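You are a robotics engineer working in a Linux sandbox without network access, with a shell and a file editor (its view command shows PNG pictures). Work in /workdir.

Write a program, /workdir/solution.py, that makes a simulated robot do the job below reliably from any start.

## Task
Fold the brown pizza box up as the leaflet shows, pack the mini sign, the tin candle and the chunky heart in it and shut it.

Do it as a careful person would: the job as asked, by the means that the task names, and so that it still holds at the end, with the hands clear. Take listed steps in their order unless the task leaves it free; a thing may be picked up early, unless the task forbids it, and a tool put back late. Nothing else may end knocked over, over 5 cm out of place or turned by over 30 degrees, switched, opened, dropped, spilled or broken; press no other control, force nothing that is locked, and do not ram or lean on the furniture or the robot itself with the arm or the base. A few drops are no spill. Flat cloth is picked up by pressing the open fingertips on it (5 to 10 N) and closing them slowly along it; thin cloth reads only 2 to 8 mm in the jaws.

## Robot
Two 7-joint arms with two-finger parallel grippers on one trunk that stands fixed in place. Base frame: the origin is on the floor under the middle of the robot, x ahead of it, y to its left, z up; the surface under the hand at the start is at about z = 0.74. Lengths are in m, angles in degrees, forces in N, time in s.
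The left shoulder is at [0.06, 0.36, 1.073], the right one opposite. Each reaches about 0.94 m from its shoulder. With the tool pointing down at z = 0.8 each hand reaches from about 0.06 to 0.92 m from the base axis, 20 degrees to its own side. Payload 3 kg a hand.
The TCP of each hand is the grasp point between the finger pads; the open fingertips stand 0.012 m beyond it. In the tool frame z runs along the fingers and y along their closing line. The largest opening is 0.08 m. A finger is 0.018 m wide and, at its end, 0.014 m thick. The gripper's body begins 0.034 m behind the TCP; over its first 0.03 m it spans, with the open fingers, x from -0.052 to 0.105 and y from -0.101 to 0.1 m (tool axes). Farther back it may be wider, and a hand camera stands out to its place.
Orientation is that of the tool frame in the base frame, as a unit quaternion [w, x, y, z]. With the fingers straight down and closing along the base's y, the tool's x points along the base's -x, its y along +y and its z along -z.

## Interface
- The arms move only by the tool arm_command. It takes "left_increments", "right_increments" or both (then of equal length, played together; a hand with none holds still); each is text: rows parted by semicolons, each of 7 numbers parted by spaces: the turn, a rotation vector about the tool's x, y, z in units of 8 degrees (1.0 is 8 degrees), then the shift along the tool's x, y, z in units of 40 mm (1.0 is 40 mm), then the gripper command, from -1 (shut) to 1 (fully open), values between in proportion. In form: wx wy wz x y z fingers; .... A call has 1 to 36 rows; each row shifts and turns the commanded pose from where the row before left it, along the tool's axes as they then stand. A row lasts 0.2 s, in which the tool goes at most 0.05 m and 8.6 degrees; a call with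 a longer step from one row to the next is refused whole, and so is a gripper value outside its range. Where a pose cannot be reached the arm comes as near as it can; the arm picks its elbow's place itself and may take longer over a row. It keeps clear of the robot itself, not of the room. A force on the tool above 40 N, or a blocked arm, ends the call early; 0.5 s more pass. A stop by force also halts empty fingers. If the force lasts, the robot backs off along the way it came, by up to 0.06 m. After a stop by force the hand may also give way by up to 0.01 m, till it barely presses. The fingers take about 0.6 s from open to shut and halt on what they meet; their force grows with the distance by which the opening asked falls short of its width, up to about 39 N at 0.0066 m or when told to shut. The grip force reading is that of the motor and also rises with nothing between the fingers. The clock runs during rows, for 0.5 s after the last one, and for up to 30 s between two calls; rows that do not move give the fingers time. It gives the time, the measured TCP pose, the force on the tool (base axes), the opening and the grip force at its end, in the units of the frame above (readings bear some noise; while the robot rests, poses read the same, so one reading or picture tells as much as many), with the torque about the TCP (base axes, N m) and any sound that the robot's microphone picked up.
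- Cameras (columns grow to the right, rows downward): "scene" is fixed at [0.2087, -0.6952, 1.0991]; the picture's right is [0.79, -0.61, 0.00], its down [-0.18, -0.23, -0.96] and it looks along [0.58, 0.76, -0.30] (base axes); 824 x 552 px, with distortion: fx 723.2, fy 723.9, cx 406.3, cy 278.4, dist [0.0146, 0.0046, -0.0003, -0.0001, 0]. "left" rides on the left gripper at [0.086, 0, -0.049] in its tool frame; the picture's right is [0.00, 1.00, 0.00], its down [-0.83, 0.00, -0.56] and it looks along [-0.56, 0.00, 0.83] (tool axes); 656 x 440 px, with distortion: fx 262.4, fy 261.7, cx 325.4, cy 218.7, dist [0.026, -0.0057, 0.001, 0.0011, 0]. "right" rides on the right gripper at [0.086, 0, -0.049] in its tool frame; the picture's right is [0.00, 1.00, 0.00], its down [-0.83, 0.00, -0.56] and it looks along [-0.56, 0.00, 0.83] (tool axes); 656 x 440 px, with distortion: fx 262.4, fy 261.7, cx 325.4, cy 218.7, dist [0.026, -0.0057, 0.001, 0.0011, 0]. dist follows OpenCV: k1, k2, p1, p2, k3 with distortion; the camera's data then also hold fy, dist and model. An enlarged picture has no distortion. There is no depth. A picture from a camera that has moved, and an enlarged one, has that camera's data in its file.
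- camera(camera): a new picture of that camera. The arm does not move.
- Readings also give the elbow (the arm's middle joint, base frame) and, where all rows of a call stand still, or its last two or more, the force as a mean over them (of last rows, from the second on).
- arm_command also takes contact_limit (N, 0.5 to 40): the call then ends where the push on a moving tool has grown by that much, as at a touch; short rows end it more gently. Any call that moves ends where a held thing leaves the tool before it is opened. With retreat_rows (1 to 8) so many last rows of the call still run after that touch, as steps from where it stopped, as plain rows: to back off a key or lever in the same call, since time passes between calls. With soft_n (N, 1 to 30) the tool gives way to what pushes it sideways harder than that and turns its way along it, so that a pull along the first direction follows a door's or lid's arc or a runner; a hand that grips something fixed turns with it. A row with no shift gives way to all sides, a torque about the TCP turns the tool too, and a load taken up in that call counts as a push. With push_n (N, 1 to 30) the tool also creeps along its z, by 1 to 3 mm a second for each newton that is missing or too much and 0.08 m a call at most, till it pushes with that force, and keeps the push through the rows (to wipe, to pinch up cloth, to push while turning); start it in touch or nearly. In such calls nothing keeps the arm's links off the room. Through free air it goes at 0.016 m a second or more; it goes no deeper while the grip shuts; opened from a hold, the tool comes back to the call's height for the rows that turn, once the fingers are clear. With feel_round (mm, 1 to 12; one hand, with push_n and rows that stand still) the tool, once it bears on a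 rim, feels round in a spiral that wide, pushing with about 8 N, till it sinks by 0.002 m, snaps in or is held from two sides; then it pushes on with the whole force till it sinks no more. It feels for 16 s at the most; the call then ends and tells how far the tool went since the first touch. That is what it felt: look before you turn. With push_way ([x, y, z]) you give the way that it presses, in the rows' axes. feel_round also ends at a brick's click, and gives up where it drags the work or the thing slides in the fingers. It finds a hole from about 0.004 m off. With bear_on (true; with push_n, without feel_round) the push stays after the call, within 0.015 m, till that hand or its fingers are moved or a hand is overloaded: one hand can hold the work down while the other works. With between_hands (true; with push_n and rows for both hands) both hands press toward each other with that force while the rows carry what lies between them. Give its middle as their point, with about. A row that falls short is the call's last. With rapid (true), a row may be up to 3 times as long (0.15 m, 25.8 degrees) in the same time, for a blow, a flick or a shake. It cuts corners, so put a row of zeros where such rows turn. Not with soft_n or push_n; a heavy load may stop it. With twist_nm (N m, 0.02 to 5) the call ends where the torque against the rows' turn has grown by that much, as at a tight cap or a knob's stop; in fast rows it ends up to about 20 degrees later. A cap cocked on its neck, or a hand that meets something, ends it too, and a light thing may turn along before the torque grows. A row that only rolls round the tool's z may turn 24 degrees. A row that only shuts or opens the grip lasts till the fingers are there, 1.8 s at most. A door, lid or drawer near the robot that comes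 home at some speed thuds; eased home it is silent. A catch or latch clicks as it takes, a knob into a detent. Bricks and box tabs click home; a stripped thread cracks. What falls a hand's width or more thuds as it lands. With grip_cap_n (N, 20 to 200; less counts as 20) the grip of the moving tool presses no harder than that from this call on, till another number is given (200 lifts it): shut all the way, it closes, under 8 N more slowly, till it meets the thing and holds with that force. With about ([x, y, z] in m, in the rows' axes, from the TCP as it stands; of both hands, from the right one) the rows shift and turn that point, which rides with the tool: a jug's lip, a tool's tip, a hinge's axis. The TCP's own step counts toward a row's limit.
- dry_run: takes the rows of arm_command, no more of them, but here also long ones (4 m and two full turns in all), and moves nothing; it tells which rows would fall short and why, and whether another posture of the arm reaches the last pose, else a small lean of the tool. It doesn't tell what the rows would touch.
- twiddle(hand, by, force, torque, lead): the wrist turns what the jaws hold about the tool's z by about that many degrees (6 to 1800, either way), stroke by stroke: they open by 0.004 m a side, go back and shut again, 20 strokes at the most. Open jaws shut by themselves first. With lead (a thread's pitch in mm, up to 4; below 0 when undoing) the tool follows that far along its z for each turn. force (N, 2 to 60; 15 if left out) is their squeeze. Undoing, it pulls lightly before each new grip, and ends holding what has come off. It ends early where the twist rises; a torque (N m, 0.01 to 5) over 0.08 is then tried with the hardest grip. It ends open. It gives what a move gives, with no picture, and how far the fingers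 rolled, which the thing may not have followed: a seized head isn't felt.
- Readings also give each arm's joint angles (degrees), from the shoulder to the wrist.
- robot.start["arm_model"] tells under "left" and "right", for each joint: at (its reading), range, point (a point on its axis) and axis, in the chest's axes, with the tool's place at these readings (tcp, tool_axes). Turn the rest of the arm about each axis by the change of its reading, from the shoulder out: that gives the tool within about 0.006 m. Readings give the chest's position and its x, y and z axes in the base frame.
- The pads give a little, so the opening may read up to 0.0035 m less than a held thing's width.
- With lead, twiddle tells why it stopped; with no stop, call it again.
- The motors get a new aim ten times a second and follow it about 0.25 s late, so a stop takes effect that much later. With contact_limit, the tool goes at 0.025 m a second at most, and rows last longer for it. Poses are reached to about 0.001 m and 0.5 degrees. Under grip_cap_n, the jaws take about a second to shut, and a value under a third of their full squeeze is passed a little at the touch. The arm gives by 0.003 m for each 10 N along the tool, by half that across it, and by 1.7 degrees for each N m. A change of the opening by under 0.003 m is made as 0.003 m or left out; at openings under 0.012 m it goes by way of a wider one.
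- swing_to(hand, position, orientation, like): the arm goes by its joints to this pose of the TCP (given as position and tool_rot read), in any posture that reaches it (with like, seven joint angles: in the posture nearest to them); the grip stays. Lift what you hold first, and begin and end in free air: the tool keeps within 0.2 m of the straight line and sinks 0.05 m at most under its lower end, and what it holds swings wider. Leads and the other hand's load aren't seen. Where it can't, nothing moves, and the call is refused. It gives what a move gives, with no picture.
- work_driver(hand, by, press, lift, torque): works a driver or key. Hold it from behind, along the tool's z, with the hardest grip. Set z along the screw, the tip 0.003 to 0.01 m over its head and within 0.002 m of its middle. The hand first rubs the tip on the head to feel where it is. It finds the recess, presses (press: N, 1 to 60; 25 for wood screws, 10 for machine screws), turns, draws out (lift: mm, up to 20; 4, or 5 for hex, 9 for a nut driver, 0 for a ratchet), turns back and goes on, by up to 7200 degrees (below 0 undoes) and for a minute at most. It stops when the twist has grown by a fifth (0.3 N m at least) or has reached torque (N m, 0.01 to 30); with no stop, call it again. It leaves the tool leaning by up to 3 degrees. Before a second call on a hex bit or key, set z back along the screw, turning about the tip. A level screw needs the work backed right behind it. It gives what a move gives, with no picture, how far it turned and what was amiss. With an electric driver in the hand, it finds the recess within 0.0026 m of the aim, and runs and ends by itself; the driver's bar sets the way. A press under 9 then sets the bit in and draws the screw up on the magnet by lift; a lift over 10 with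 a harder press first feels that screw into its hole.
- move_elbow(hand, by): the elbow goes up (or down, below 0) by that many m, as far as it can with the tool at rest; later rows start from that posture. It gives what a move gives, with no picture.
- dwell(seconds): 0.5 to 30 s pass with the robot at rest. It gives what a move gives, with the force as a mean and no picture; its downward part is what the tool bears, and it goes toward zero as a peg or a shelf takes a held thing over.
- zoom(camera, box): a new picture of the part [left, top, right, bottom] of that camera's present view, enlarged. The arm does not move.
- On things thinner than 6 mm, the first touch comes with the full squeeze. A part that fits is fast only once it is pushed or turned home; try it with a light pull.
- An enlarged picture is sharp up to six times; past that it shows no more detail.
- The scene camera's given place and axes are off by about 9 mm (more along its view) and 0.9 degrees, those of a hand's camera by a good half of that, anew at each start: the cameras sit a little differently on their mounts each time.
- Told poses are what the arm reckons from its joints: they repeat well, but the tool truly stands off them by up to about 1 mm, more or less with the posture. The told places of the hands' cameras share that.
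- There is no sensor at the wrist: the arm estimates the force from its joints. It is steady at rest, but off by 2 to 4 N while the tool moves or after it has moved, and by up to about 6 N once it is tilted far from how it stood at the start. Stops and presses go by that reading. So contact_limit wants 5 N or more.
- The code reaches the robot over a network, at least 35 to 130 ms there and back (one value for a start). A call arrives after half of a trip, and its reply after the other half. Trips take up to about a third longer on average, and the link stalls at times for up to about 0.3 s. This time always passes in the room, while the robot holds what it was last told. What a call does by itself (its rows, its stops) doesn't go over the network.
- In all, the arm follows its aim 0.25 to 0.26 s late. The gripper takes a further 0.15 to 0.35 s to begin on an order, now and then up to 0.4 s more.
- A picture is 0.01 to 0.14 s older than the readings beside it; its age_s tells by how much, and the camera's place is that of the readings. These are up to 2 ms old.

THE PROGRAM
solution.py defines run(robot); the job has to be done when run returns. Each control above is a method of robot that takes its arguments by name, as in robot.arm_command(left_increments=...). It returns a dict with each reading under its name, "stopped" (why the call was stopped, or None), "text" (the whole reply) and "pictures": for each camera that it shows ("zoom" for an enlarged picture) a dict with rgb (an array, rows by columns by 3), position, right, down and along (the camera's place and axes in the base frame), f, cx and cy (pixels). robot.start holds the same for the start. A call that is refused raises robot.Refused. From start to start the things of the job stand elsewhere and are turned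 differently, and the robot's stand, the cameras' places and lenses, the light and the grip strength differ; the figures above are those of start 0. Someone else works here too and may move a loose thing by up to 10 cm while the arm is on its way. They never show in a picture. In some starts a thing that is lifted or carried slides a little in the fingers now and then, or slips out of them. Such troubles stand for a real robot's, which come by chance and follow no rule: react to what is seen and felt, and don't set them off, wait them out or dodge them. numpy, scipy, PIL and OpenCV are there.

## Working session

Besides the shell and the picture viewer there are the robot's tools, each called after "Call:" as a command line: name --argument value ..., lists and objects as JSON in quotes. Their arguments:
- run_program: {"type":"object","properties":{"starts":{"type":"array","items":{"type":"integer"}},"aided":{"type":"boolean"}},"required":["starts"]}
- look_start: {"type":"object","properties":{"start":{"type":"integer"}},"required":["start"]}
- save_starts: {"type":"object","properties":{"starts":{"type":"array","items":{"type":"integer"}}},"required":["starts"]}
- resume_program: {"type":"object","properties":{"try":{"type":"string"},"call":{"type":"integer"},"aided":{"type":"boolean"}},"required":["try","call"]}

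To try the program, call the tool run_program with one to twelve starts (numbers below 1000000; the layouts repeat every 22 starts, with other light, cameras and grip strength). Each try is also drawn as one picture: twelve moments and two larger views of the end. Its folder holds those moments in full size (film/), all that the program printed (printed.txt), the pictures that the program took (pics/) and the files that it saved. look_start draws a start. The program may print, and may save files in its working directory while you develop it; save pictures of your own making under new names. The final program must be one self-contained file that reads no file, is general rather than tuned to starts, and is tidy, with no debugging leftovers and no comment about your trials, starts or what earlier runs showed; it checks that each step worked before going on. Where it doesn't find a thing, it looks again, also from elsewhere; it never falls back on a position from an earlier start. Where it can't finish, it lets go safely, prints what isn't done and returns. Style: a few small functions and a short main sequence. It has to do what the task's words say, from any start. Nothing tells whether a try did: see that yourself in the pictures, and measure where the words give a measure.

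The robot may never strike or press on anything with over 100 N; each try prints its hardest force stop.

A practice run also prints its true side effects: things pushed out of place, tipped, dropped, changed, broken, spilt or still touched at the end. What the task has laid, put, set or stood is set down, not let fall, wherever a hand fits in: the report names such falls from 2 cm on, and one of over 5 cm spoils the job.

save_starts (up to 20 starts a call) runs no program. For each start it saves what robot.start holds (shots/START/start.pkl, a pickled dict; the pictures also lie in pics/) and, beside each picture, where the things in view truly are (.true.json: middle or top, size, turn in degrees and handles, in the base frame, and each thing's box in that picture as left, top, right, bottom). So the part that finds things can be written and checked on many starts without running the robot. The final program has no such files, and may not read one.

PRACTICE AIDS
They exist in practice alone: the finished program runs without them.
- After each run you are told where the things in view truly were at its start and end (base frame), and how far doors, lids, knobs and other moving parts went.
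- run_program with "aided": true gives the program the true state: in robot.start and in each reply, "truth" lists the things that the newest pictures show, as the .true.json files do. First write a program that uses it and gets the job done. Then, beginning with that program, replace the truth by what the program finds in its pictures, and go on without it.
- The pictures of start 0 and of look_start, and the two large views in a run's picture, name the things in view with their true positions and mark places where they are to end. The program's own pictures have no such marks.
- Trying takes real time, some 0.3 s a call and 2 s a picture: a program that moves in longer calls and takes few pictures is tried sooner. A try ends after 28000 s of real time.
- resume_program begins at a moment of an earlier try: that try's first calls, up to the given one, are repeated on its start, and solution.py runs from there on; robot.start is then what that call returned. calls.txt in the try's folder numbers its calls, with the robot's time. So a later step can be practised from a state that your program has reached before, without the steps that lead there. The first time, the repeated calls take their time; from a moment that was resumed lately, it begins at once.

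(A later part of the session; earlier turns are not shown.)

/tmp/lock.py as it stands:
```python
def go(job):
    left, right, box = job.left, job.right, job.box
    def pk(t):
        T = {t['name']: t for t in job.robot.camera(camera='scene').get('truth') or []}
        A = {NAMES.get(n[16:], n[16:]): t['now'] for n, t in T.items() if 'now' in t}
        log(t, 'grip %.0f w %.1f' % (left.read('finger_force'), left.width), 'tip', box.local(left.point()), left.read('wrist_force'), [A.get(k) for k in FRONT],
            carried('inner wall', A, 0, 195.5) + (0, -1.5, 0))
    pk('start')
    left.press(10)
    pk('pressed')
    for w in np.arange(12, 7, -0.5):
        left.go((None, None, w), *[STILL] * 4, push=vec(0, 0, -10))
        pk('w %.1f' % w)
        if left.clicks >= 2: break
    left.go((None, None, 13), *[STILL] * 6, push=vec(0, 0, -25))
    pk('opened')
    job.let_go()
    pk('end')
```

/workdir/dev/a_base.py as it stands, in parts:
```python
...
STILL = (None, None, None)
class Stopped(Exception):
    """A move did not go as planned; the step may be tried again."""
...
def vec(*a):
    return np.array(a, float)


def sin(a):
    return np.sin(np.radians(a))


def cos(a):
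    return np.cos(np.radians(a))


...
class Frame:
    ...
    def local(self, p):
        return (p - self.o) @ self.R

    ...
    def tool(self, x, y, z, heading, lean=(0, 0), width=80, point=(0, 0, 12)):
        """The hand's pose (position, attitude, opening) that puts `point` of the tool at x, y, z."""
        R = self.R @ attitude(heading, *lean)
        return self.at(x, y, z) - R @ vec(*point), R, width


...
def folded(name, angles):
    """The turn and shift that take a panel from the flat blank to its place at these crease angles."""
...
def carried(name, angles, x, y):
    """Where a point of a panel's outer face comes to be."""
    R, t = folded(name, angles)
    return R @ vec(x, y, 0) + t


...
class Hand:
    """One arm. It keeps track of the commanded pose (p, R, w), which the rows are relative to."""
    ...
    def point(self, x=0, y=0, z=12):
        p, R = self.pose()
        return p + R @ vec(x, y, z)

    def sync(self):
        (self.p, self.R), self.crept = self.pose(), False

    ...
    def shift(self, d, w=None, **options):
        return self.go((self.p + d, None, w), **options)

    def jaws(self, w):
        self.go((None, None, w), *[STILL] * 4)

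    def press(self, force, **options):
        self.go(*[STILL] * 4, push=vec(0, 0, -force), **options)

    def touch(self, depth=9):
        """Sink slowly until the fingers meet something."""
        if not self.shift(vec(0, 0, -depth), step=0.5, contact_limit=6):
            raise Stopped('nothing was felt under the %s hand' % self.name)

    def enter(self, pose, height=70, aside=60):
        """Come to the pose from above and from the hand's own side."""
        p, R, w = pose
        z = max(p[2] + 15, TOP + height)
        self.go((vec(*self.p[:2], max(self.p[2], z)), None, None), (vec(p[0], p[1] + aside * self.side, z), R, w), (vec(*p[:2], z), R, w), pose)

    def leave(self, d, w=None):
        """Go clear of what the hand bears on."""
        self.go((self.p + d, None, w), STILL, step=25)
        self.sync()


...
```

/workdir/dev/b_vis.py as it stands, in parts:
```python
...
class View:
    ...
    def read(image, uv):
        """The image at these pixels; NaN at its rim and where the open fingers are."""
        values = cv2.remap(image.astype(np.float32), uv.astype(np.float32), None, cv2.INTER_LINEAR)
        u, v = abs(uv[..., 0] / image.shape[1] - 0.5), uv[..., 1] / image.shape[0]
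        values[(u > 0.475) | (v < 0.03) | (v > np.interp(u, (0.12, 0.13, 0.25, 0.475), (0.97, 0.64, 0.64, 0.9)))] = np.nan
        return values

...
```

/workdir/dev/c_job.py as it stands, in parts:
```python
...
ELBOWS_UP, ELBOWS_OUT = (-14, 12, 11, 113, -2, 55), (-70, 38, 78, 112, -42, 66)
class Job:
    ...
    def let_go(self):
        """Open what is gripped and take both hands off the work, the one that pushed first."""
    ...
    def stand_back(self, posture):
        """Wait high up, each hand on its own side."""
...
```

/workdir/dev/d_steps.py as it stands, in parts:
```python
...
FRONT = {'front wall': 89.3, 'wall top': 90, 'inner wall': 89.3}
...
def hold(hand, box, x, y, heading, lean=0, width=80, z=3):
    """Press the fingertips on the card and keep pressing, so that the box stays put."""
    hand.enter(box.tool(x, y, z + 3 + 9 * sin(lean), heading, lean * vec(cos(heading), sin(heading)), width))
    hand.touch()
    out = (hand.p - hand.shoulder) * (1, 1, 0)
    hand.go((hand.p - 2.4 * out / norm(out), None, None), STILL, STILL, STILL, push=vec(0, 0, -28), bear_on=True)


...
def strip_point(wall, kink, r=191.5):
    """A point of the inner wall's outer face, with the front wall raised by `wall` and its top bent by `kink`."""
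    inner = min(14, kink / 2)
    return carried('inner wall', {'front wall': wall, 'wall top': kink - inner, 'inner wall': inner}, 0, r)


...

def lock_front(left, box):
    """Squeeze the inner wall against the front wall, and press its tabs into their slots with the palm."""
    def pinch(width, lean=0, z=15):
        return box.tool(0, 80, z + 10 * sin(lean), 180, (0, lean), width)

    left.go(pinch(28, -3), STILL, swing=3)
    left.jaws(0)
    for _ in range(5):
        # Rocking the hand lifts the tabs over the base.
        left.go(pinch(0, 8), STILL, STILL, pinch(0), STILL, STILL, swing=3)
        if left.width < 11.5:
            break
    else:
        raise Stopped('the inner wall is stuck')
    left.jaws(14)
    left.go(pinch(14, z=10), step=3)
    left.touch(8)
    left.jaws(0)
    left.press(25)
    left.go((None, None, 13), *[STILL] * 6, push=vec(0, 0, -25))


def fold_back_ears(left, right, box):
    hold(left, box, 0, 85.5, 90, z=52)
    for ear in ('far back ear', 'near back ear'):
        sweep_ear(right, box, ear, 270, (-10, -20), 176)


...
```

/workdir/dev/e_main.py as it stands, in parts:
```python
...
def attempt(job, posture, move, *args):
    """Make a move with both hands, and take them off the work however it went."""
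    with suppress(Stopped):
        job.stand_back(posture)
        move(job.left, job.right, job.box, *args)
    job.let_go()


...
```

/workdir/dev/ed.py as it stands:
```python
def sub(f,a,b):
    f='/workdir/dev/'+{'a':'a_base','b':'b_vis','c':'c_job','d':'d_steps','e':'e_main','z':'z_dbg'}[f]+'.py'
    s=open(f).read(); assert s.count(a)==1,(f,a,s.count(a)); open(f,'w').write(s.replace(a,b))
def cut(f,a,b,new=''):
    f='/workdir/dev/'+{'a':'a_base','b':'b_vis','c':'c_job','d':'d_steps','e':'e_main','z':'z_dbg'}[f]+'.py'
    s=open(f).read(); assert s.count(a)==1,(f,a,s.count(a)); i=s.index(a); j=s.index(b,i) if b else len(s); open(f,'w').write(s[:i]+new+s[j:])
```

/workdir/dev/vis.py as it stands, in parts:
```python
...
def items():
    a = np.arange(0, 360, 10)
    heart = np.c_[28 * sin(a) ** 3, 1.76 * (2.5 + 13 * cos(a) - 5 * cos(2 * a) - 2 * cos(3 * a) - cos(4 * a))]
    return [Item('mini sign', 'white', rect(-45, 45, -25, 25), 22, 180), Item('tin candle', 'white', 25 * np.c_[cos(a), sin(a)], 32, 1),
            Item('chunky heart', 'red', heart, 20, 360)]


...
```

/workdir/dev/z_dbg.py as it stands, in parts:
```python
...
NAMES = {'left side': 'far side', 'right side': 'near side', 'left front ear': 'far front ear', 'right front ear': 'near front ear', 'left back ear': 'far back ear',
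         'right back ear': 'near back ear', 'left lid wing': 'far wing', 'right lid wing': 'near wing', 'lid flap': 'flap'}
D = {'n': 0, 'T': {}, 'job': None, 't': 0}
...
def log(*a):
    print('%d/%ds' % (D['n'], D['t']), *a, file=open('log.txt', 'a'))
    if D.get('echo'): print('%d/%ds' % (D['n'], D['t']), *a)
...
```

```bash
cd /workdir; ls runs | tail -12; cat runs/119*/log.txt; echo; cat runs/117*/log.txt; echo; cat runs/116*/log.txt
```

```text
111_start6
112_start6
113_start6
114_start12
114_start14
114_start6
115_start14
116_start14
117_start14
118_start14
118_start6
119_start14
110/0s start grip 2 w 14.7 tip [ 0.1 80.6  8.5] [2.1 0.  1.5] [90.1, 53.0, 118.9] [ 0.  76.2  5.3]
112/300s pressed grip 3 w 14.7 tip [ 0.6 80.5  8.3] [-1.1  1.6  9.5] [90.1, 53.6, 118.4] [ 0.  76.3  5.2]
113/301s    stopped in row 2 (left hand): the held thing left the tool; 
115/302s w 12.0 grip 1 w 12.2 tip [ 1.2 80.3  8. ] [-0.7  2.3  8.7] [90.3, 56.9, 118.5] [ 0.  78.9  4.5]
117/304s w 11.5 grip 2 w 11.7 tip [ 1.4 80.4  7.8] [-0.7  0.3  9. ] [90.3, 58.6, 117.5] [ 0.  79.4  4.3]
119/306s w 11.0 grip 2 w 11.4 tip [ 1.4 80.1  7.7] [-1.3 -0.2 10.2] [90.3, 59.1, 117.4] [ 0.  79.7  4.2]
120/308s    stopped in row 5 (left hand): the held thing left the tool; 
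122/309s w 10.5 grip 27 w 9.0 tip [ 1.3 80.4  7.7] [-0.7  1.3  4.9] [90.5, 60.1, 119.3] [ 0.  82.2  3.9]
124/311s w 10.0 grip 22 w 9.0 tip [ 1.4 79.9  7.6] [ 0.7 -0.5  8.8] [90.4, 62.5, 117.1] [ 0.  82.2  3.7]
126/312s w 9.5 grip 1 w 10.4 tip [ 1.4 79.6  7.5] [-1.3  0.3 11. ] [90.4, 63.9, 114.5] [ 0.  81.1  3.5]
128/314s w 9.0 grip 1 w 10.4 tip [ 1.4 79.5  7.5] [-0.2  0.   8.7] [90.4, 64.1, 114.3] [ 0.  81.1  3.5]
130/316s w 8.5 grip 4 w 9.3 tip [ 1.4 79.5  7.4] [-2.2  0.2 12. ] [90.2, 65.3, 114.5] [ 0.  82.2  3.4]
132/318s w 8.0 grip 6 w 9.1 tip [ 1.4 79.6  7.4] [-0.7 -0.3 10.8] [90.2, 65.4, 114.4] [ 0.  82.2  3.4]
134/319s w 7.5 grip 7 w 9.1 tip [ 1.4 79.6  7.4] [-0.8 -0.4 10.5] [90.2, 65.4, 114.4] [ 0.  82.2  3.4]
136/321s opened grip 2 w 13.9 tip [ 1.6 78.7  6.7] [-5.3  0.6 25. ] [90.5, 68.7, 106.9] [ 0.  78.5  3.2]
141/329s end grip 0 w 79.4 tip [  0.1  80.4 105.1] [-0.4  0.7  0.1] [51.1, 38.2, 70.7] [ 0.  74.7 63.9]

113/296s    back grip 27 | iw=108 FW=90 wt=72 nfe=90 ns=90 fs=90 nbe=-36 fbe=-37 | [650.6  91.    1.8] | tip [-0.  80.2 15.7] F [-0.8  0.2  4.7] w 9.1
115/298s    loose grip 0 | iw=102 wt=77 | [650.4  91.6   1.6] | tip [-0.  80.5 15.7] F [0.4 0.3 0.7] w 14.1
117/302s    heard: click, click
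119/304s    shut grip 27 | iw=99 wt=81 | [650.8  90.8   1.9] | tip [-0.3 80.1  5.9] F [0.6 2.  1.2] w 9.1
121/306s    pressed grip 27 |  | [651.4  90.6   1.6] | tip [ 0.5 80.   6. ] F [-5.7  2.8 24.3] w 9.1
123/308s    opened grip 0 | iw=90 wt=90 | [651.6  90.6   1.6] | tip [ 1.  78.5  4.7] F [-7.3  1.6 23.8] w 13.1
128/315s    end grip 0 |  | [652.2  90.6   1.8] | tip [ -0.8  80.  105.1] F [-0.1  0.2 -0.1] w 80.0

110/0s    start | iw=52 FW=90 wt=98 nfe=90 ns=90 fs=90 nbe=-36 | [650.2 100.6   1.1] | tip [ 1.1 80.3 16.5] F [0.2 0.9 5. ] w 28.6
113/293s    shut | iw=85 wt=79 | [650.4  96.    1.4] | tip [ 0.  80.6 15.8] F [-0.8  2.5  5.8] w 18.9
115/295s    rolled | iw=105 wt=70 lid=-1 bw=-2 fbe=-37 | [649.8  92.6   1.8] | tip [-1.1 80.8 16.2] F [-0.7 -0.4 -0.4] w 11.5
117/297s    back | iw=110 lid=0 bw=-0 | [650.4  91.4   1.6] | tip [ 0.1 80.6 15.7] F [-0.3  1.5  5.8] w 9.1
119/299s    loose | iw=109 | [650.4  92.    1.4] | tip [ 0.1 80.8 15.7] F [1.4 0.2 1.6] w 12.2
122/303s    touch |  | [650.4  92.    1.4] | tip [-0.  80.5  7.1] F [0.6 0.8 2. ] w 12.2
124/304s    pressed |  | [650.4  92.    1.4] | tip [ 0.8 80.4  6.8] F [-6.5  3.6 20.8] w 12.2
129/311s    end | ns=89 | [650.4  91.8   1.5] | tip [ -0.9  80.6 108.9] F [1.6 1.  0. ] w 79.5
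```

```bash
cd /workdir; cat > /tmp/pk.py <<'E'
def pk(t):
    job = D['job']; left, box = job.left, job.box
    T = {t['name']: t for t in job.robot.camera(camera='scene').get('truth') or []}
    A = {NAMES.get(n[16:], n[16:]): t['now'] for n, t in T.items() if 'now' in t}
    tab = (carried('inner wall', A, 0, 195.5) + 1.5 * folded('inner wall', A)[0][:, 2])[1:]
    log(t, 'grip %.0f w %.1f' % (left.read('finger_force'), left.width), 'tip', box.local(left.point()), left.read('wrist_force'), [A.get(k) for k in FRONT], 'tab', tab)
E
cat /tmp/pk.py - > /tmp/lock.py <<'E'
def go(job):
    left, right, box = job.left, job.right, job.box
    left.sync(); left.w = 14
    left.shift(vec(0, 0, 1.5))
    left.jaws(0)
    pk('shut')
    left.jaws(10.3)
    pk('10.3')
    left.touch(6)
    pk('touch')
    for f in (15, 22, 30):
        left.press(f)
        pk('pressed %d' % f)
    job.let_go()
    pk('end')
E
sh dev/build res 118_start14 109 < /tmp/lock.py
```

```text
(no output)
```

Call:
resume_program --try "118_start14" --call 126 --aided true

```text
start 14: the program ran to its end; ended at 317 s after 18 calls; force stops 0; side effects: none; picture: runs/120_start14/film.png
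truly, at the start (base frame, m): brown pizza box middle [0.695, 0.056, 0.741], turned 176.0 degrees; mini sign middle [0.638, -0.411, 0.751], turned 47.0 degrees; brown pizza box inside top [0.695, 0.055, 0.743], turned 176.0 degrees; tin candle middle [0.736, -0.363, 0.756], turned -15.0 degrees; chunky heart middle [0.904, 0.314, 0.75], turned 3.0 degrees; brown pizza box right front ear middle [0.593, 0.181, 0.741], turned to -0.0 degrees (shut 90.0, open 0.0); brown pizza box right side middle [0.585, 0.064, 0.741], turned to 0.0 degrees (shut 90.0, open 0.0); brown pizza box wall top middle [0.705, 0.199, 0.741], turned to -0.0 degrees (shut 90.0, open 0.0); brown pizza box front wall middle [0.703, 0.172, 0.741], turned to -0.0 degrees (shut 90.0, open 0.0); brown pizza box inner wall middle [0.707, 0.226, 0.741], turned to 0.0 degrees (shut 90.0, open 0.0); brown pizza box lid flap middle [0.671, -0.275, 0.741], turned to 0.0 degrees (shut 90.0, open 0.0); brown pizza box right lid wing middle [0.578, -0.165, 0.741], turned to 0.0 degrees (shut 90.0, open 0.0); brown pizza box lid middle [0.679, -0.169, 0.741], turned to 0.0 degrees (shut 90.0, open 0.0); brown pizza box right back ear middle [0.577, -0.051, 0.741], turned to 0.0 degrees (shut 90.0, open 0.0); brown pizza box left front ear middle [0.814, 0.166, 0.741], turned to -0.0 degrees (shut 90.0, open 0.0); brown pizza box left lid wing middle [0.779, -0.18, 0.741], turned to 0.0 degrees (shut 90.0, open 0.0)
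truly, at the end (base frame, m): brown pizza box middle [0.65, 0.093, 0.741], turned -179.0 degrees; mini sign middle [0.638, -0.411, 0.751], turned 47.0 degrees; brown pizza box inside top [0.651, 0.091, 0.743], turned -179.0 degrees; tin candle middle [0.736, -0.363, 0.756], turned -15.0 degrees; chunky heart middle [0.904, 0.314, 0.75], turned 3.0 degrees; brown pizza box inner wall middle [0.648, 0.193, 0.794], turned to 71.4 degrees (shut 90.0, open 0.0); brown pizza box wall top middle [0.647, 0.215, 0.782], turned to 36.6 degrees (shut 90.0, open 0.0); brown pizza box front wall middle [0.648, 0.2, 0.76], turned to 51.2 degrees (shut 90.0, open 0.0); brown pizza box right front ear middle [0.589, 0.182, 0.767], turned to 84.6 degrees (shut 90.0, open 0.0); brown pizza box left front ear middle [0.707, 0.185, 0.767], turned to 84.6 degrees (shut 90.0, open 0.0); brown pizza box lid middle [0.656, -0.133, 0.741], turned to 0.0 degrees (shut 90.0, open 0.0); brown pizza box right side middle [0.563, 0.091, 0.766], turned to 86.7 degrees (shut 90.0, open 0.0); brown pizza box left side middle [0.738, 0.095, 0.766], turned to 86.7 degrees (shut 90.0, open 0.0); brown pizza box right lid wing middle [0.555, -0.139, 0.742], turned to 0.2 degrees (shut 90.0, open 0.0); brown pizza box back wall middle [0.653, -0.023, 0.741], turned to -0.0 degrees (shut 90.0, open 0.0); brown pizza box left lid wing middle [0.757, -0.134, 0.742], turned to 0.2 degrees (shut 90.0, open 0.0)
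truly, parts that move: brown pizza box right front ear turns from 90 (shut) to 0 (open) degrees: -0 at the start, -0 to 90 on the way, 84.6 at the end; brown pizza box right side turns from 90 (shut) to 0 (open) degrees: 0 at the start, 0 to 88.3 on the way, 86.7 at the end; brown pizza box wall top turns from 90 (shut) to 0 (open) degrees: -0 at the start, -0 to 69.9 on the way, 36.6 at the end; brown pizza box front wall turns from 90 (shut) to 0 (open) degrees: -0 at the start, -0 to 90.6 on the way, 51.2 at the end; brown pizza box inner wall turns from 90 (shut) to 0 (open) degrees: 0 at the start, 0 to 121.2 on the way, 71.4 at the end; brown pizza box lid flap turns from 90 (shut) to 0 (open) degrees: 0 at the start, 0 to 0.1 on the way, 0.1 at the end; brown pizza box right lid wing turns from 90 (shut) to 0 (open) degrees: 0 at the start, 0 to 0.2 on the way, 0.2 at the end; brown pizza box lid turns from 90 (shut) to 0 (open) degrees: 0 at the start, -0.2 to 0.1 on the way, 0 at the end
112/301s shut grip 27 w 9.0 tip [-0.2 81.3  9.6] [ 1.7  0.6 -0.1] [90.6, 58.3, 121.1] tab [85.3  4.1]
114/303s 10.3 grip 6 w 10.4 tip [-0.  81.2  9.5] [0.6 1.5 0. ] [90.5, 56.1, 121.1] tab [83.5  4.3]
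116/305s touch grip 4 w 11.5 tip [-0.1 81.2  9.4] [-1.   0.6  0.1] [90.5, 55.4, 120.4] tab [82.4  4.5]
118/306s pressed 15 grip 4 w 11.5 tip [ 1.2 80.8  7.9] [-2.2  2.  14.9] [90.3, 58.0, 118.3] tab [82.6  4.2]
120/307s pressed 22 grip 4 w 11.8 tip [ 1.4 80.6  7.5] [-7.   3.9 21.8] [90.1, 62.4, 113.8] tab [82.3  3.8]
122/309s pressed 30 grip 11 w 12.0 tip [ 2.1 80.7  6.9] [-4.8  5.3 27.9] [89.7, 69.9, 106.7] tab [82.3  3. ]
127/316s end grip 0 w 80.0 tip [ -0.3  81.3 102.4] [ 1.7 -0.5  1.3] [51.2, 36.6, 71.4] tab [76.1 63.2]
```

```bash
cd /workdir; cat /tmp/pk.py - > /tmp/lock.py <<'E'
def go(job):
    left, right, box = job.left, job.right, job.box
    left.sync(); left.w = 14
    left.shift(vec(0, 0, 1.5))
    left.jaws(0)
    left.jaws(7)
    pk('7')
    left.press(15)
    left.press(30)
    pk('pressed')
    for w in (7, 8, 8.5, 9, 9.5, 10, 10.5, 11, 12):
        left.go((None, None, w), *[STILL] * 4, push=vec(0, 0, -30))
        pk('w %.1f' % w)
    job.let_go()
    pk('end')
E
sh dev/build res 118_start14 109 < /tmp/lock.py
```

```text
(no output)
```

Call:
resume_program --try "118_start14" --call 126 --aided true

```text
start 14: the program ran to its end; ended at 328 s after 30 calls; force stops 0; side effects: none; picture: runs/121_start14/film.png
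truly, at the start (base frame, m): brown pizza box middle [0.695, 0.056, 0.741], turned 176.0 degrees; mini sign middle [0.638, -0.411, 0.751], turned 47.0 degrees; brown pizza box inside top [0.695, 0.055, 0.743], turned 176.0 degrees; tin candle middle [0.736, -0.363, 0.756], turned -15.0 degrees; chunky heart middle [0.904, 0.314, 0.75], turned 3.0 degrees; brown pizza box right front ear middle [0.593, 0.181, 0.741], turned to -0.0 degrees (shut 90.0, open 0.0); brown pizza box right side middle [0.585, 0.064, 0.741], turned to 0.0 degrees (shut 90.0, open 0.0); brown pizza box wall top middle [0.705, 0.199, 0.741], turned to -0.0 degrees (shut 90.0, open 0.0); brown pizza box front wall middle [0.703, 0.172, 0.741], turned to -0.0 degrees (shut 90.0, open 0.0); brown pizza box inner wall middle [0.707, 0.226, 0.741], turned to 0.0 degrees (shut 90.0, open 0.0); brown pizza box lid flap middle [0.671, -0.275, 0.741], turned to 0.0 degrees (shut 90.0, open 0.0); brown pizza box right lid wing middle [0.578, -0.165, 0.741], turned to 0.0 degrees (shut 90.0, open 0.0); brown pizza box lid middle [0.679, -0.169, 0.741], turned to 0.0 degrees (shut 90.0, open 0.0); brown pizza box right back ear middle [0.577, -0.051, 0.741], turned to 0.0 degrees (shut 90.0, open 0.0); brown pizza box left front ear middle [0.814, 0.166, 0.741], turned to -0.0 degrees (shut 90.0, open 0.0); brown pizza box left lid wing middle [0.779, -0.18, 0.741], turned to 0.0 degrees (shut 90.0, open 0.0)
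truly, at the end (base frame, m): brown pizza box middle [0.652, 0.089, 0.741], turned -179.0 degrees; mini sign middle [0.638, -0.411, 0.751], turned 47.0 degrees; brown pizza box inside top [0.652, 0.088, 0.743], turned -179.0 degrees; tin candle middle [0.736, -0.363, 0.756], turned -15.0 degrees; chunky heart middle [0.904, 0.314, 0.75], turned 3.0 degrees; brown pizza box wall top middle [0.65, 0.178, 0.79], turned to 88.2 degrees (shut 90.0, open 0.0); brown pizza box inner wall middle [0.65, 0.174, 0.766], turned to 90.9 degrees (shut 90.0, open 0.0); brown pizza box front wall middle [0.65, 0.181, 0.766], turned to 89.4 degrees (shut 90.0, open 0.0); brown pizza box right front ear middle [0.592, 0.176, 0.766], turned to 89.6 degrees (shut 90.0, open 0.0); brown pizza box left front ear middle [0.708, 0.179, 0.766], turned to 89.6 degrees (shut 90.0, open 0.0); brown pizza box lid middle [0.658, -0.137, 0.741], turned to -0.0 degrees (shut 90.0, open 0.0); brown pizza box right side middle [0.565, 0.087, 0.766], turned to 89.2 degrees (shut 90.0, open 0.0); brown pizza box left side middle [0.739, 0.091, 0.766], turned to 89.3 degrees (shut 90.0, open 0.0); brown pizza box right lid wing middle [0.557, -0.142, 0.742], turned to 0.2 degrees (shut 90.0, open 0.0); brown pizza box back wall middle [0.655, -0.026, 0.741], turned to -0.0 degrees (shut 90.0, open 0.0); brown pizza box left lid wing middle [0.758, -0.138, 0.742], turned to 0.2 degrees (shut 90.0, open 0.0)
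truly, parts that move: brown pizza box right front ear turns from 90 (shut) to 0 (open) degrees: -0 at the start, -0 to 90 on the way, 89.6 at the end; brown pizza box right side turns from 90 (shut) to 0 (open) degrees: 0 at the start, 0 to 89.3 on the way, 89.2 at the end; brown pizza box wall top turns from 90 (shut) to 0 (open) degrees: -0 at the start, -0 to 89.7 on the way, 88.2 at the end; brown pizza box front wall turns from 90 (shut) to 0 (open) degrees: -0 at the start, -0 to 90.6 on the way, 89.4 at the end; brown pizza box inner wall turns from 90 (shut) to 0 (open) degrees: 0 at the start, 0 to 121.1 on the way, 90.9 at the end; brown pizza box lid flap turns from 90 (shut) to 0 (open) degrees: 0 at the start, 0 to 0.2 on the way, 0.2 at the end; brown pizza box right lid wing turns from 90 (shut) to 0 (open) degrees: 0 at the start, 0 to 0.2 on the way, 0.2 at the end; brown pizza box lid turns from 90 (shut) to 0 (open) degrees: 0 at the start, -0.2 to 0.1 on the way, -0 at the end
113/303s 7 grip 9 w 9.1 tip [-0.2 81.3  9.4] [1.6 0.7 0.1] [90.5, 59.3, 120.1] tab [85.2  4. ]
116/305s pressed grip 9 w 9.1 tip [ 2.  80.5  7.3] [-6.5  5.2 28.1] [90.3, 64.9, 114.9] tab [85.3  3.4]
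118/307s w 7.0 grip 8 w 9.1 tip [ 2.  80.4  6.9] [-6.2  3.7 29.5] [90.1, 67.5, 112.4] tab [85.2  3.2]
119/309s    heard: click, click
120/309s w 8.0 grip 7 w 9.8 tip [ 2.5 80.5  5.7] [-6.4  5.2 29. ] [89.6, 80.4, 99.9] tab [85.2  1.8]
122/310s w 8.5 grip 6 w 9.6 tip [ 2.7 80.5  5.6] [-6.   3.6 28.5] [89.6, 80.7, 99.7] tab [85.2  1.7]
124/312s w 9.0 grip 4 w 10.1 tip [ 2.8 80.   5.6] [-7.8  3.1 29.7] [89.6, 81.0, 98.7] tab [84.6  1.7]
126/313s w 9.5 grip 4 w 10.1 tip [ 2.8 79.9  5.6] [-7.4  2.8 29.6] [89.5, 81.3, 98.4] tab [84.6  1.7]
128/315s w 10.0 grip 1 w 10.6 tip [ 3.4 78.7  4.7] [-4.   0.5 30.7] [89.5, 89.7, 90.8] tab [85.2  0.7]
130/317s w 10.5 grip 1 w 10.6 tip [ 3.4 78.8  4.7] [-1.4  0.1 28.4] [89.5, 89.7, 90.8] tab [85.2  0.7]
132/318s w 11.0 grip 0 w 11.5 tip [ 3.2 77.8  4.6] [-3.7  0.5 29.4] [90.2, 89.7, 90.8] tab [85.2  0.6]
134/320s w 12.0 grip 1 w 11.5 tip [ 3.3 77.7  4.6] [-3.5  0.8 29.3] [90.3, 89.7, 90.8] tab [85.2  0.6]
139/327s end grip 0 w 79.5 tip [ 0.3 81.4 96.9] [-0.2 -0.2 -0.2] [89.4, 88.2, 90.9] tab [84.   0.9]
```

```bash
cd /workdir
cat /tmp/pk.py - > /tmp/lock.py <<'E'
def go(job):
    left, right, box = job.left, job.right, job.box
    job.stand_back(ELBOWS_OUT)
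    def curl(wall, kink, width=0, lean=18):
        point = strip_point(wall, kink) - 13 * vec(0, sin(18), cos(18)) if wall + kink < 72 else strip_point(wall, kink, 178.5)
        return box.tool(0, *point[1:], 180, (0, lean), width, (0, -width / 2 - 14, 10))
    def astride(y, z, width, lean):
        return box.tool(0, y, z, 180, (0, lean), width, (0, width / 2, 12))
    hold(right, box, 0, -70, 270)
    left.enter(box.tool(0, 198, 13, 180, (0, 18), 0, (0, -14, 10)), height=110, aside=0)
    left.go(curl(6, 26), curl(18, 45), curl(30, 58, 14, 25), curl(45, 65, 44, 38), step=4, swing=4)
    pk('curl')
    raised, pressed = astride(95.5, 42, 40, 40), astride(94.5, 41, 40, 14)
    left.go(astride(134, 35, 44, 40), astride(126, 32, 44, 40), astride(112, 38, 42, 40), raised, step=4)
    pk('raised')
    left.go(pressed, STILL, swing=4)
    pk('pressed')
    left.go(raised, STILL, pressed, swing=4)
    pk('pressed2')
    for a in ((94, 35, 37, 14), (93, 27, 32, 15), (93, 16, 28, 18)):
        left.go(astride(*a), step=2, contact_limit=18)
        pk(str(a))
    right.leave(vec(0, 0, 75))
    right.shift(vec(0, -150, 45))
    def pinch(width, lean=0, z=15):
        return box.tool(0, 80, z + 10 * sin(lean), 180, (0, lean), width)
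    left.go(pinch(28, -3), STILL, swing=3)
    pk('upright')
    left.go(pinch(28, 0, 11), step=3)
    left.touch(8)
    pk('touch')
    for f in (15, 30, 30):
        left.press(f)
        pk('press %d' % f)
    left.go((None, None, 8), *[STILL] * 4, push=vec(0, 0, -15))
    pk('8')
    job.let_go()
    pk('end')
E
sh dev/build res 118_start14 109 < /tmp/lock.py
```

```text
(no output)
```

Call:
resume_program --try "118_start14" --call 109 --aided true

```text
start 14: the program ran to its end; ended at 306 s after 39 calls; force stops 0; side effects: none; picture: runs/122_start14/film.png
truly, at the start (base frame, m): brown pizza box middle [0.695, 0.056, 0.741], turned 176.0 degrees; mini sign middle [0.638, -0.411, 0.751], turned 47.0 degrees; brown pizza box inside top [0.695, 0.055, 0.743], turned 176.0 degrees; tin candle middle [0.736, -0.363, 0.756], turned -15.0 degrees; chunky heart middle [0.904, 0.314, 0.75], turned 3.0 degrees; brown pizza box right front ear middle [0.593, 0.181, 0.741], turned to -0.0 degrees (shut 90.0, open 0.0); brown pizza box right side middle [0.585, 0.064, 0.741], turned to 0.0 degrees (shut 90.0, open 0.0); brown pizza box wall top middle [0.705, 0.199, 0.741], turned to -0.0 degrees (shut 90.0, open 0.0); brown pizza box front wall middle [0.703, 0.172, 0.741], turned to -0.0 degrees (shut 90.0, open 0.0); brown pizza box inner wall middle [0.707, 0.226, 0.741], turned to 0.0 degrees (shut 90.0, open 0.0); brown pizza box lid flap middle [0.671, -0.275, 0.741], turned to 0.0 degrees (shut 90.0, open 0.0); brown pizza box right lid wing middle [0.578, -0.165, 0.741], turned to 0.0 degrees (shut 90.0, open 0.0); brown pizza box lid middle [0.679, -0.169, 0.741], turned to 0.0 degrees (shut 90.0, open 0.0); brown pizza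 box right back ear middle [0.577, -0.051, 0.741], turned to 0.0 degrees (shut 90.0, open 0.0); brown pizza box left front ear middle [0.814, 0.166, 0.741], turned to -0.0 degrees (shut 90.0, open 0.0); brown pizza box left lid wing middle [0.779, -0.18, 0.741], turned to 0.0 degrees (shut 90.0, open 0.0)
truly, at the end (base frame, m): brown pizza box middle [0.652, 0.096, 0.741], turned -178.0 degrees; mini sign middle [0.638, -0.411, 0.751], turned 47.0 degrees; brown pizza box inside top [0.652, 0.095, 0.743], turned -178.0 degrees; tin candle middle [0.736, -0.363, 0.756], turned -15.0 degrees; chunky heart middle [0.904, 0.314, 0.75], turned 3.0 degrees; brown pizza box inner wall middle [0.649, 0.196, 0.796], turned to 59.5 degrees (shut 90.0, open 0.0); brown pizza box wall top middle [0.648, 0.218, 0.782], turned to 43.8 degrees (shut 90.0, open 0.0); brown pizza box front wall middle [0.649, 0.203, 0.76], turned to 50.8 degrees (shut 90.0, open 0.0); brown pizza box right front ear middle [0.59, 0.185, 0.767], turned to 84.6 degrees (shut 90.0, open 0.0); brown pizza box left front ear middle [0.708, 0.189, 0.767], turned to 84.5 degrees (shut 90.0, open 0.0); brown pizza box lid middle [0.659, -0.13, 0.741], turned to -0.0 degrees (shut 90.0, open 0.0); brown pizza box right side middle [0.564, 0.094, 0.766], turned to 86.7 degrees (shut 90.0, open 0.0); brown pizza box left side middle [0.74, 0.099, 0.766], turned to 86.6 degrees (shut 90.0, open 0.0); brown pizza box right lid wing middle [0.558, -0.136, 0.742], turned to 0.2 degrees (shut 90.0, open 0.0); brown pizza box back wall middle [0.656, -0.02, 0.741], turned to 0.0 degrees (shut 90.0, open 0.0); brown pizza box left lid wing middle [0.76, -0.13, 0.742], turned to 0.2 degrees (shut 90.0, open 0.0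)
truly, parts that move: brown pizza box right front ear turns from 90 (shut) to 0 (open) degrees: -0 at the start, -75.1 to 98.7 on the way, 84.6 at the end; brown pizza box right side turns from 90 (shut) to 0 (open) degrees: 0 at the start, -0.1 to 160 on the way, 86.7 at the end; brown pizza box wall top turns from 90 (shut) to 0 (open) degrees: -0 at the start, -0 to 81.7 on the way, 43.8 at the end; brown pizza box front wall turns from 90 (shut) to 0 (open) degrees: -0 at the start, -0 to 91.6 on the way, 50.8 at the end; brown pizza box inner wall turns from 90 (shut) to 0 (open) degrees: 0 at the start, 0 to 98.7 on the way, 59.5 at the end; brown pizza box lid flap turns from 90 (shut) to 0 (open) degrees: 0 at the start, 0 to 0.1 on the way, 0.1 at the end; brown pizza box right lid wing turns from 90 (shut) to 0 (open) degrees: 0 at the start, 0 to 0.2 on the way, 0.2 at the end; brown pizza box lid turns from 90 (shut) to 0 (open) degrees: 0 at the start, -1.6 to 0.1 on the way, -0 at the end
116/267s curl grip 0 w 44.2 tip [ -0.4 143.5  51. ] [-0.5  4.3  1.1] [45.7, 54.0, 11.0] tab [106.7  88.5]
118/272s raised grip 0 w 41.4 tip [-0.5 82.5 56. ] [1.2 5.4 1. ] [91.6, 47.1, 6.6] tab [44.8 82.1]
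120/274s pressed grip 0 w 41.4 tip [ 0.8 77.  49.5] [-0.6  3.5  6. ] [91.4, 48.7, 41.2] tab [36.1 52.9]
122/278s pressed2 grip 0 w 38.7 tip [-0.1 76.  48.5] [-0.9  2.7  6.2] [91.1, 56.1, 35.7] tab [35.9 50.8]
124/279s (94, 35, 37, 14) grip 2 w 36.8 tip [ 0.1 76.8 43.3] [ 1.8 -0.1  7.7] [89.8, 58.4, 45.3] tab [38.2 41.8]
126/281s (93, 27, 32, 15) grip 2 w 32.3 tip [ 0.2 78.2 35.3] [0.8 0.2 8.1] [90.7, 58.9, 63.1] tab [43.8 26.6]
128/284s (93, 16, 28, 18) grip 4 w 28.3 tip [ 0.3 81.4 23. ] [1.  0.2 5.8] [87.7, 60.0, 85.1] tab [58.1 14.1]
129/285s    stopped in row 3 (left hand): the held thing left the tool; 
133/290s upright grip 2 w 27.5 tip [ 0.7 80.2 15.6] [-0.8  2.1  4.4] [88.8, 58.1, 97.7] tab [65.8  9. ]
136/293s touch grip 2 w 27.8 tip [-0.4 80.3  8.3] [0.7 0.  3. ] [88.5, 56.8, 98.7] tab [65.7  9.4]
138/294s press 15 grip 2 w 27.8 tip [ 0.2 80.2  7.9] [-3.1  1.8 14.1] [88.4, 59.1, 96.5] tab [65.7  9.2]
140/296s press 30 grip 5 w 29.0 tip [ 0.7 79.9  6.3] [-9.5  3.8 28.4] [88.1, 76.0, 79.6] tab [64.9  7.5]
142/297s press 30 grip 7 w 29.1 tip [ 1.  79.6  5.6] [-9.6  3.9 28.6] [88.1, 81.7, 73.8] tab [64.7  6.9]
144/299s 8 grip 27 w 20.6 tip [ 1.5 81.3  5.6] [-0.2  3.  14.8] [88.7, 80.3, 86.7] tab [73.9  3.4]
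148/305s end grip 0 w 80.0 tip [ -0.6  79.9 108.2] [ 0.4  0.5 -1.2] [50.8, 43.8, 59.5] tab [77.3 67. ]
```

```bash
cd /workdir; python3 - <<'E'
exec(open('/workdir/dev/ed.py').read())
cut('d', 'def lock_front', 'def fold_back_ears', '''def lock_front(left, box):
    """Squeeze the inner wall against the front wall, and press its tabs into their slots with the palm."""
    def pinch(width, lean=0, z=11):
        return box.tool(0, 80, z + 10 * sin(lean), 180, (0, lean), width)

    left.go(pinch(28, -3, 15), pinch(28), swing=3)
    left.jaws(0)
    for tries_left in range(5, -1, -1):
        if left.width < 10.5:
            break
        if not tries_left:
            raise Stopped('the inner wall is stuck')
        # Rocking the hand lifts the tabs over the base.
        left.go(pinch(0, 8), STILL, STILL, pinch(0), STILL, STILL, swing=3)
    left.jaws(8)
    left.touch(8)
    left.press(15)
    # The jaws only just hold the wall, and each change of their opening lets it slip down between them.
    clicks = left.clicks
    for width in (7, 8) * 4:
        if left.clicks < clicks + 2:
            left.go((None, None, width), *[STILL] * 5, push=vec(0, 0, -30))
    left.go((None, None, 12), *[STILL] * 5, push=vec(0, 0, -30))


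''')
E
cat /tmp/pk.py - > /tmp/lock.py <<'E'
_lock = lock_front
def lock_front(left, box):
    go = Hand.go
    def g(self, *a, **k):
        r = go(self, *a, **k); pk(' '.join(k)); return r
    Hand.go = g
    try: _lock(left, box)
    finally: Hand.go = go
def go(job):
    attempt(job, ELBOWS_OUT, roll_front)
    pk('end')
E
sh dev/build res 118_start14 109 < /tmp/lock.py
```

```text
(no output)
```

Call:
resume_program --try "118_start14" --call 109 --aided true

```text
start 14: the program ran to its end; ended at 308 s after 33 calls; force stops 0; side effects: none; picture: runs/123_start14/film.png
truly, at the start (base frame, m): brown pizza box middle [0.695, 0.056, 0.741], turned 176.0 degrees; mini sign middle [0.638, -0.411, 0.751], turned 47.0 degrees; brown pizza box inside top [0.695, 0.055, 0.743], turned 176.0 degrees; tin candle middle [0.736, -0.363, 0.756], turned -15.0 degrees; chunky heart middle [0.904, 0.314, 0.75], turned 3.0 degrees; brown pizza box right front ear middle [0.593, 0.181, 0.741], turned to -0.0 degrees (shut 90.0, open 0.0); brown pizza box right side middle [0.585, 0.064, 0.741], turned to 0.0 degrees (shut 90.0, open 0.0); brown pizza box wall top middle [0.705, 0.199, 0.741], turned to -0.0 degrees (shut 90.0, open 0.0); brown pizza box front wall middle [0.703, 0.172, 0.741], turned to -0.0 degrees (shut 90.0, open 0.0); brown pizza box inner wall middle [0.707, 0.226, 0.741], turned to 0.0 degrees (shut 90.0, open 0.0); brown pizza box lid flap middle [0.671, -0.275, 0.741], turned to 0.0 degrees (shut 90.0, open 0.0); brown pizza box right lid wing middle [0.578, -0.165, 0.741], turned to 0.0 degrees (shut 90.0, open 0.0); brown pizza box lid middle [0.679, -0.169, 0.741], turned to 0.0 degrees (shut 90.0, open 0.0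); brown pizza box right back ear middle [0.577, -0.051, 0.741], turned to 0.0 degrees (shut 90.0, open 0.0); brown pizza box left front ear middle [0.814, 0.166, 0.741], turned to -0.0 degrees (shut 90.0, open 0.0); brown pizza box left lid wing middle [0.779, -0.18, 0.741], turned to 0.0 degrees (shut 90.0, open 0.0)
truly, at the end (base frame, m): brown pizza box middle [0.651, 0.091, 0.741], turned -179.0 degrees; mini sign middle [0.638, -0.411, 0.751], turned 47.0 degrees; brown pizza box inside top [0.651, 0.089, 0.743], turned -179.0 degrees; tin candle middle [0.736, -0.363, 0.756], turned -15.0 degrees; chunky heart middle [0.904, 0.314, 0.75], turned 3.0 degrees; brown pizza box wall top middle [0.649, 0.179, 0.79], turned to 86.2 degrees (shut 90.0, open 0.0); brown pizza box inner wall middle [0.649, 0.175, 0.766], turned to 92.9 degrees (shut 90.0, open 0.0); brown pizza box front wall middle [0.649, 0.182, 0.766], turned to 89.4 degrees (shut 90.0, open 0.0); brown pizza box right front ear middle [0.591, 0.178, 0.766], turned to 89.6 degrees (shut 90.0, open 0.0); brown pizza box left front ear middle [0.706, 0.18, 0.766], turned to 89.6 degrees (shut 90.0, open 0.0); brown pizza box lid middle [0.657, -0.136, 0.741], turned to -0.0 degrees (shut 90.0, open 0.0); brown pizza box right side middle [0.564, 0.088, 0.766], turned to 89.1 degrees (shut 90.0, open 0.0); brown pizza box left side middle [0.738, 0.093, 0.766], turned to 89.1 degrees (shut 90.0, open 0.0); brown pizza box right lid wing middle [0.556, -0.141, 0.742], turned to 0.2 degrees (shut 90.0, open 0.0); brown pizza box back wall middle [0.654, -0.025, 0.741], turned to 0.0 degrees (shut 90.0, open 0.0); brown pizza box left lid wing middle [0.758, -0.136, 0.742], turned to 0.2 degrees (shut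 90.0, open 0.0)
truly, parts that move: brown pizza box right front ear turns from 90 (shut) to 0 (open) degrees: -0 at the start, -0 to 99 on the way, 89.6 at the end; brown pizza box right side turns from 90 (shut) to 0 (open) degrees: 0 at the start, 0 to 89.1 on the way, 89.1 at the end; brown pizza box wall top turns from 90 (shut) to 0 (open) degrees: -0 at the start, -0 to 87.6 on the way, 86.2 at the end; brown pizza box front wall turns from 90 (shut) to 0 (open) degrees: -0 at the start, -0 to 91.4 on the way, 89.4 at the end; brown pizza box inner wall turns from 90 (shut) to 0 (open) degrees: 0 at the start, 0 to 119.6 on the way, 92.9 at the end; brown pizza box lid flap turns from 90 (shut) to 0 (open) degrees: 0 at the start, 0 to 0.1 on the way, 0.1 at the end; brown pizza box right lid wing turns from 90 (shut) to 0 (open) degrees: 0 at the start, 0 to 0.2 on the way, 0.2 at the end; brown pizza box lid turns from 90 (shut) to 0 (open) degrees: 0 at the start, -0.3 to 0.2 on the way, -0 at the end
109/0s roll_front
118/280s    stopped in row 12 (left hand): the held thing left the tool;
122/286s    stopped in row 4 (left hand): the held thing left the tool; 
124/288s swing grip 3 w 28.5 tip [ 0.2 80.  11.8] [ 0.2 -0.9  3.6] [88.5, 56.0, 98.8] tab [65.2  9.7]
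126/290s  grip 27 w 9.0 tip [-0.2 80.2 10.5] [1.  0.6 2.4] [90.5, 59.9, 119.6] tab [85.3  3.9]
128/292s  grip 6 w 9.1 tip [-0.2 80.2 10.4] [0.8 0.5 2.6] [90.5, 60.0, 119.4] tab [85.2  3.9]
130/294s step contact_limit grip 7 w 9.1 tip [-0.3 80.5  9.7] [ 1.2 -0.8  1.9] [90.5, 60.3, 119.1] tab [85.1  3.9]
132/296s push grip 6 w 9.1 tip [ 1.1 80.2  7.5] [-3.7  2.4 15.6] [90.5, 60.7, 118.8] tab [85.2  3.8]
134/298s push grip 10 w 9.1 tip [ 1.6 80.2  7. ] [-10.1   4.9  29.5] [90.3, 64.4, 115.3] tab [85.2  3.5]
135/300s    heard: click, click
136/300s push grip 7 w 9.8 tip [ 2.  80.2  5.7] [-7.6  4.9 29.4] [89.6, 80.4, 99.8] tab [85.1  1.8]
138/301s push grip 1 w 12.2 tip [ 2.1 78.7  4.9] [-6.1  1.7 29.2] [90.3, 87.6, 92.7] tab [85.1  0.8]
142/307s end grip 0 w 79.5 tip [-0.  81.1 99. ] [ 0.4 -0.2 -0.4] [89.4, 86.2, 92.9] tab [84.   1.1]
```

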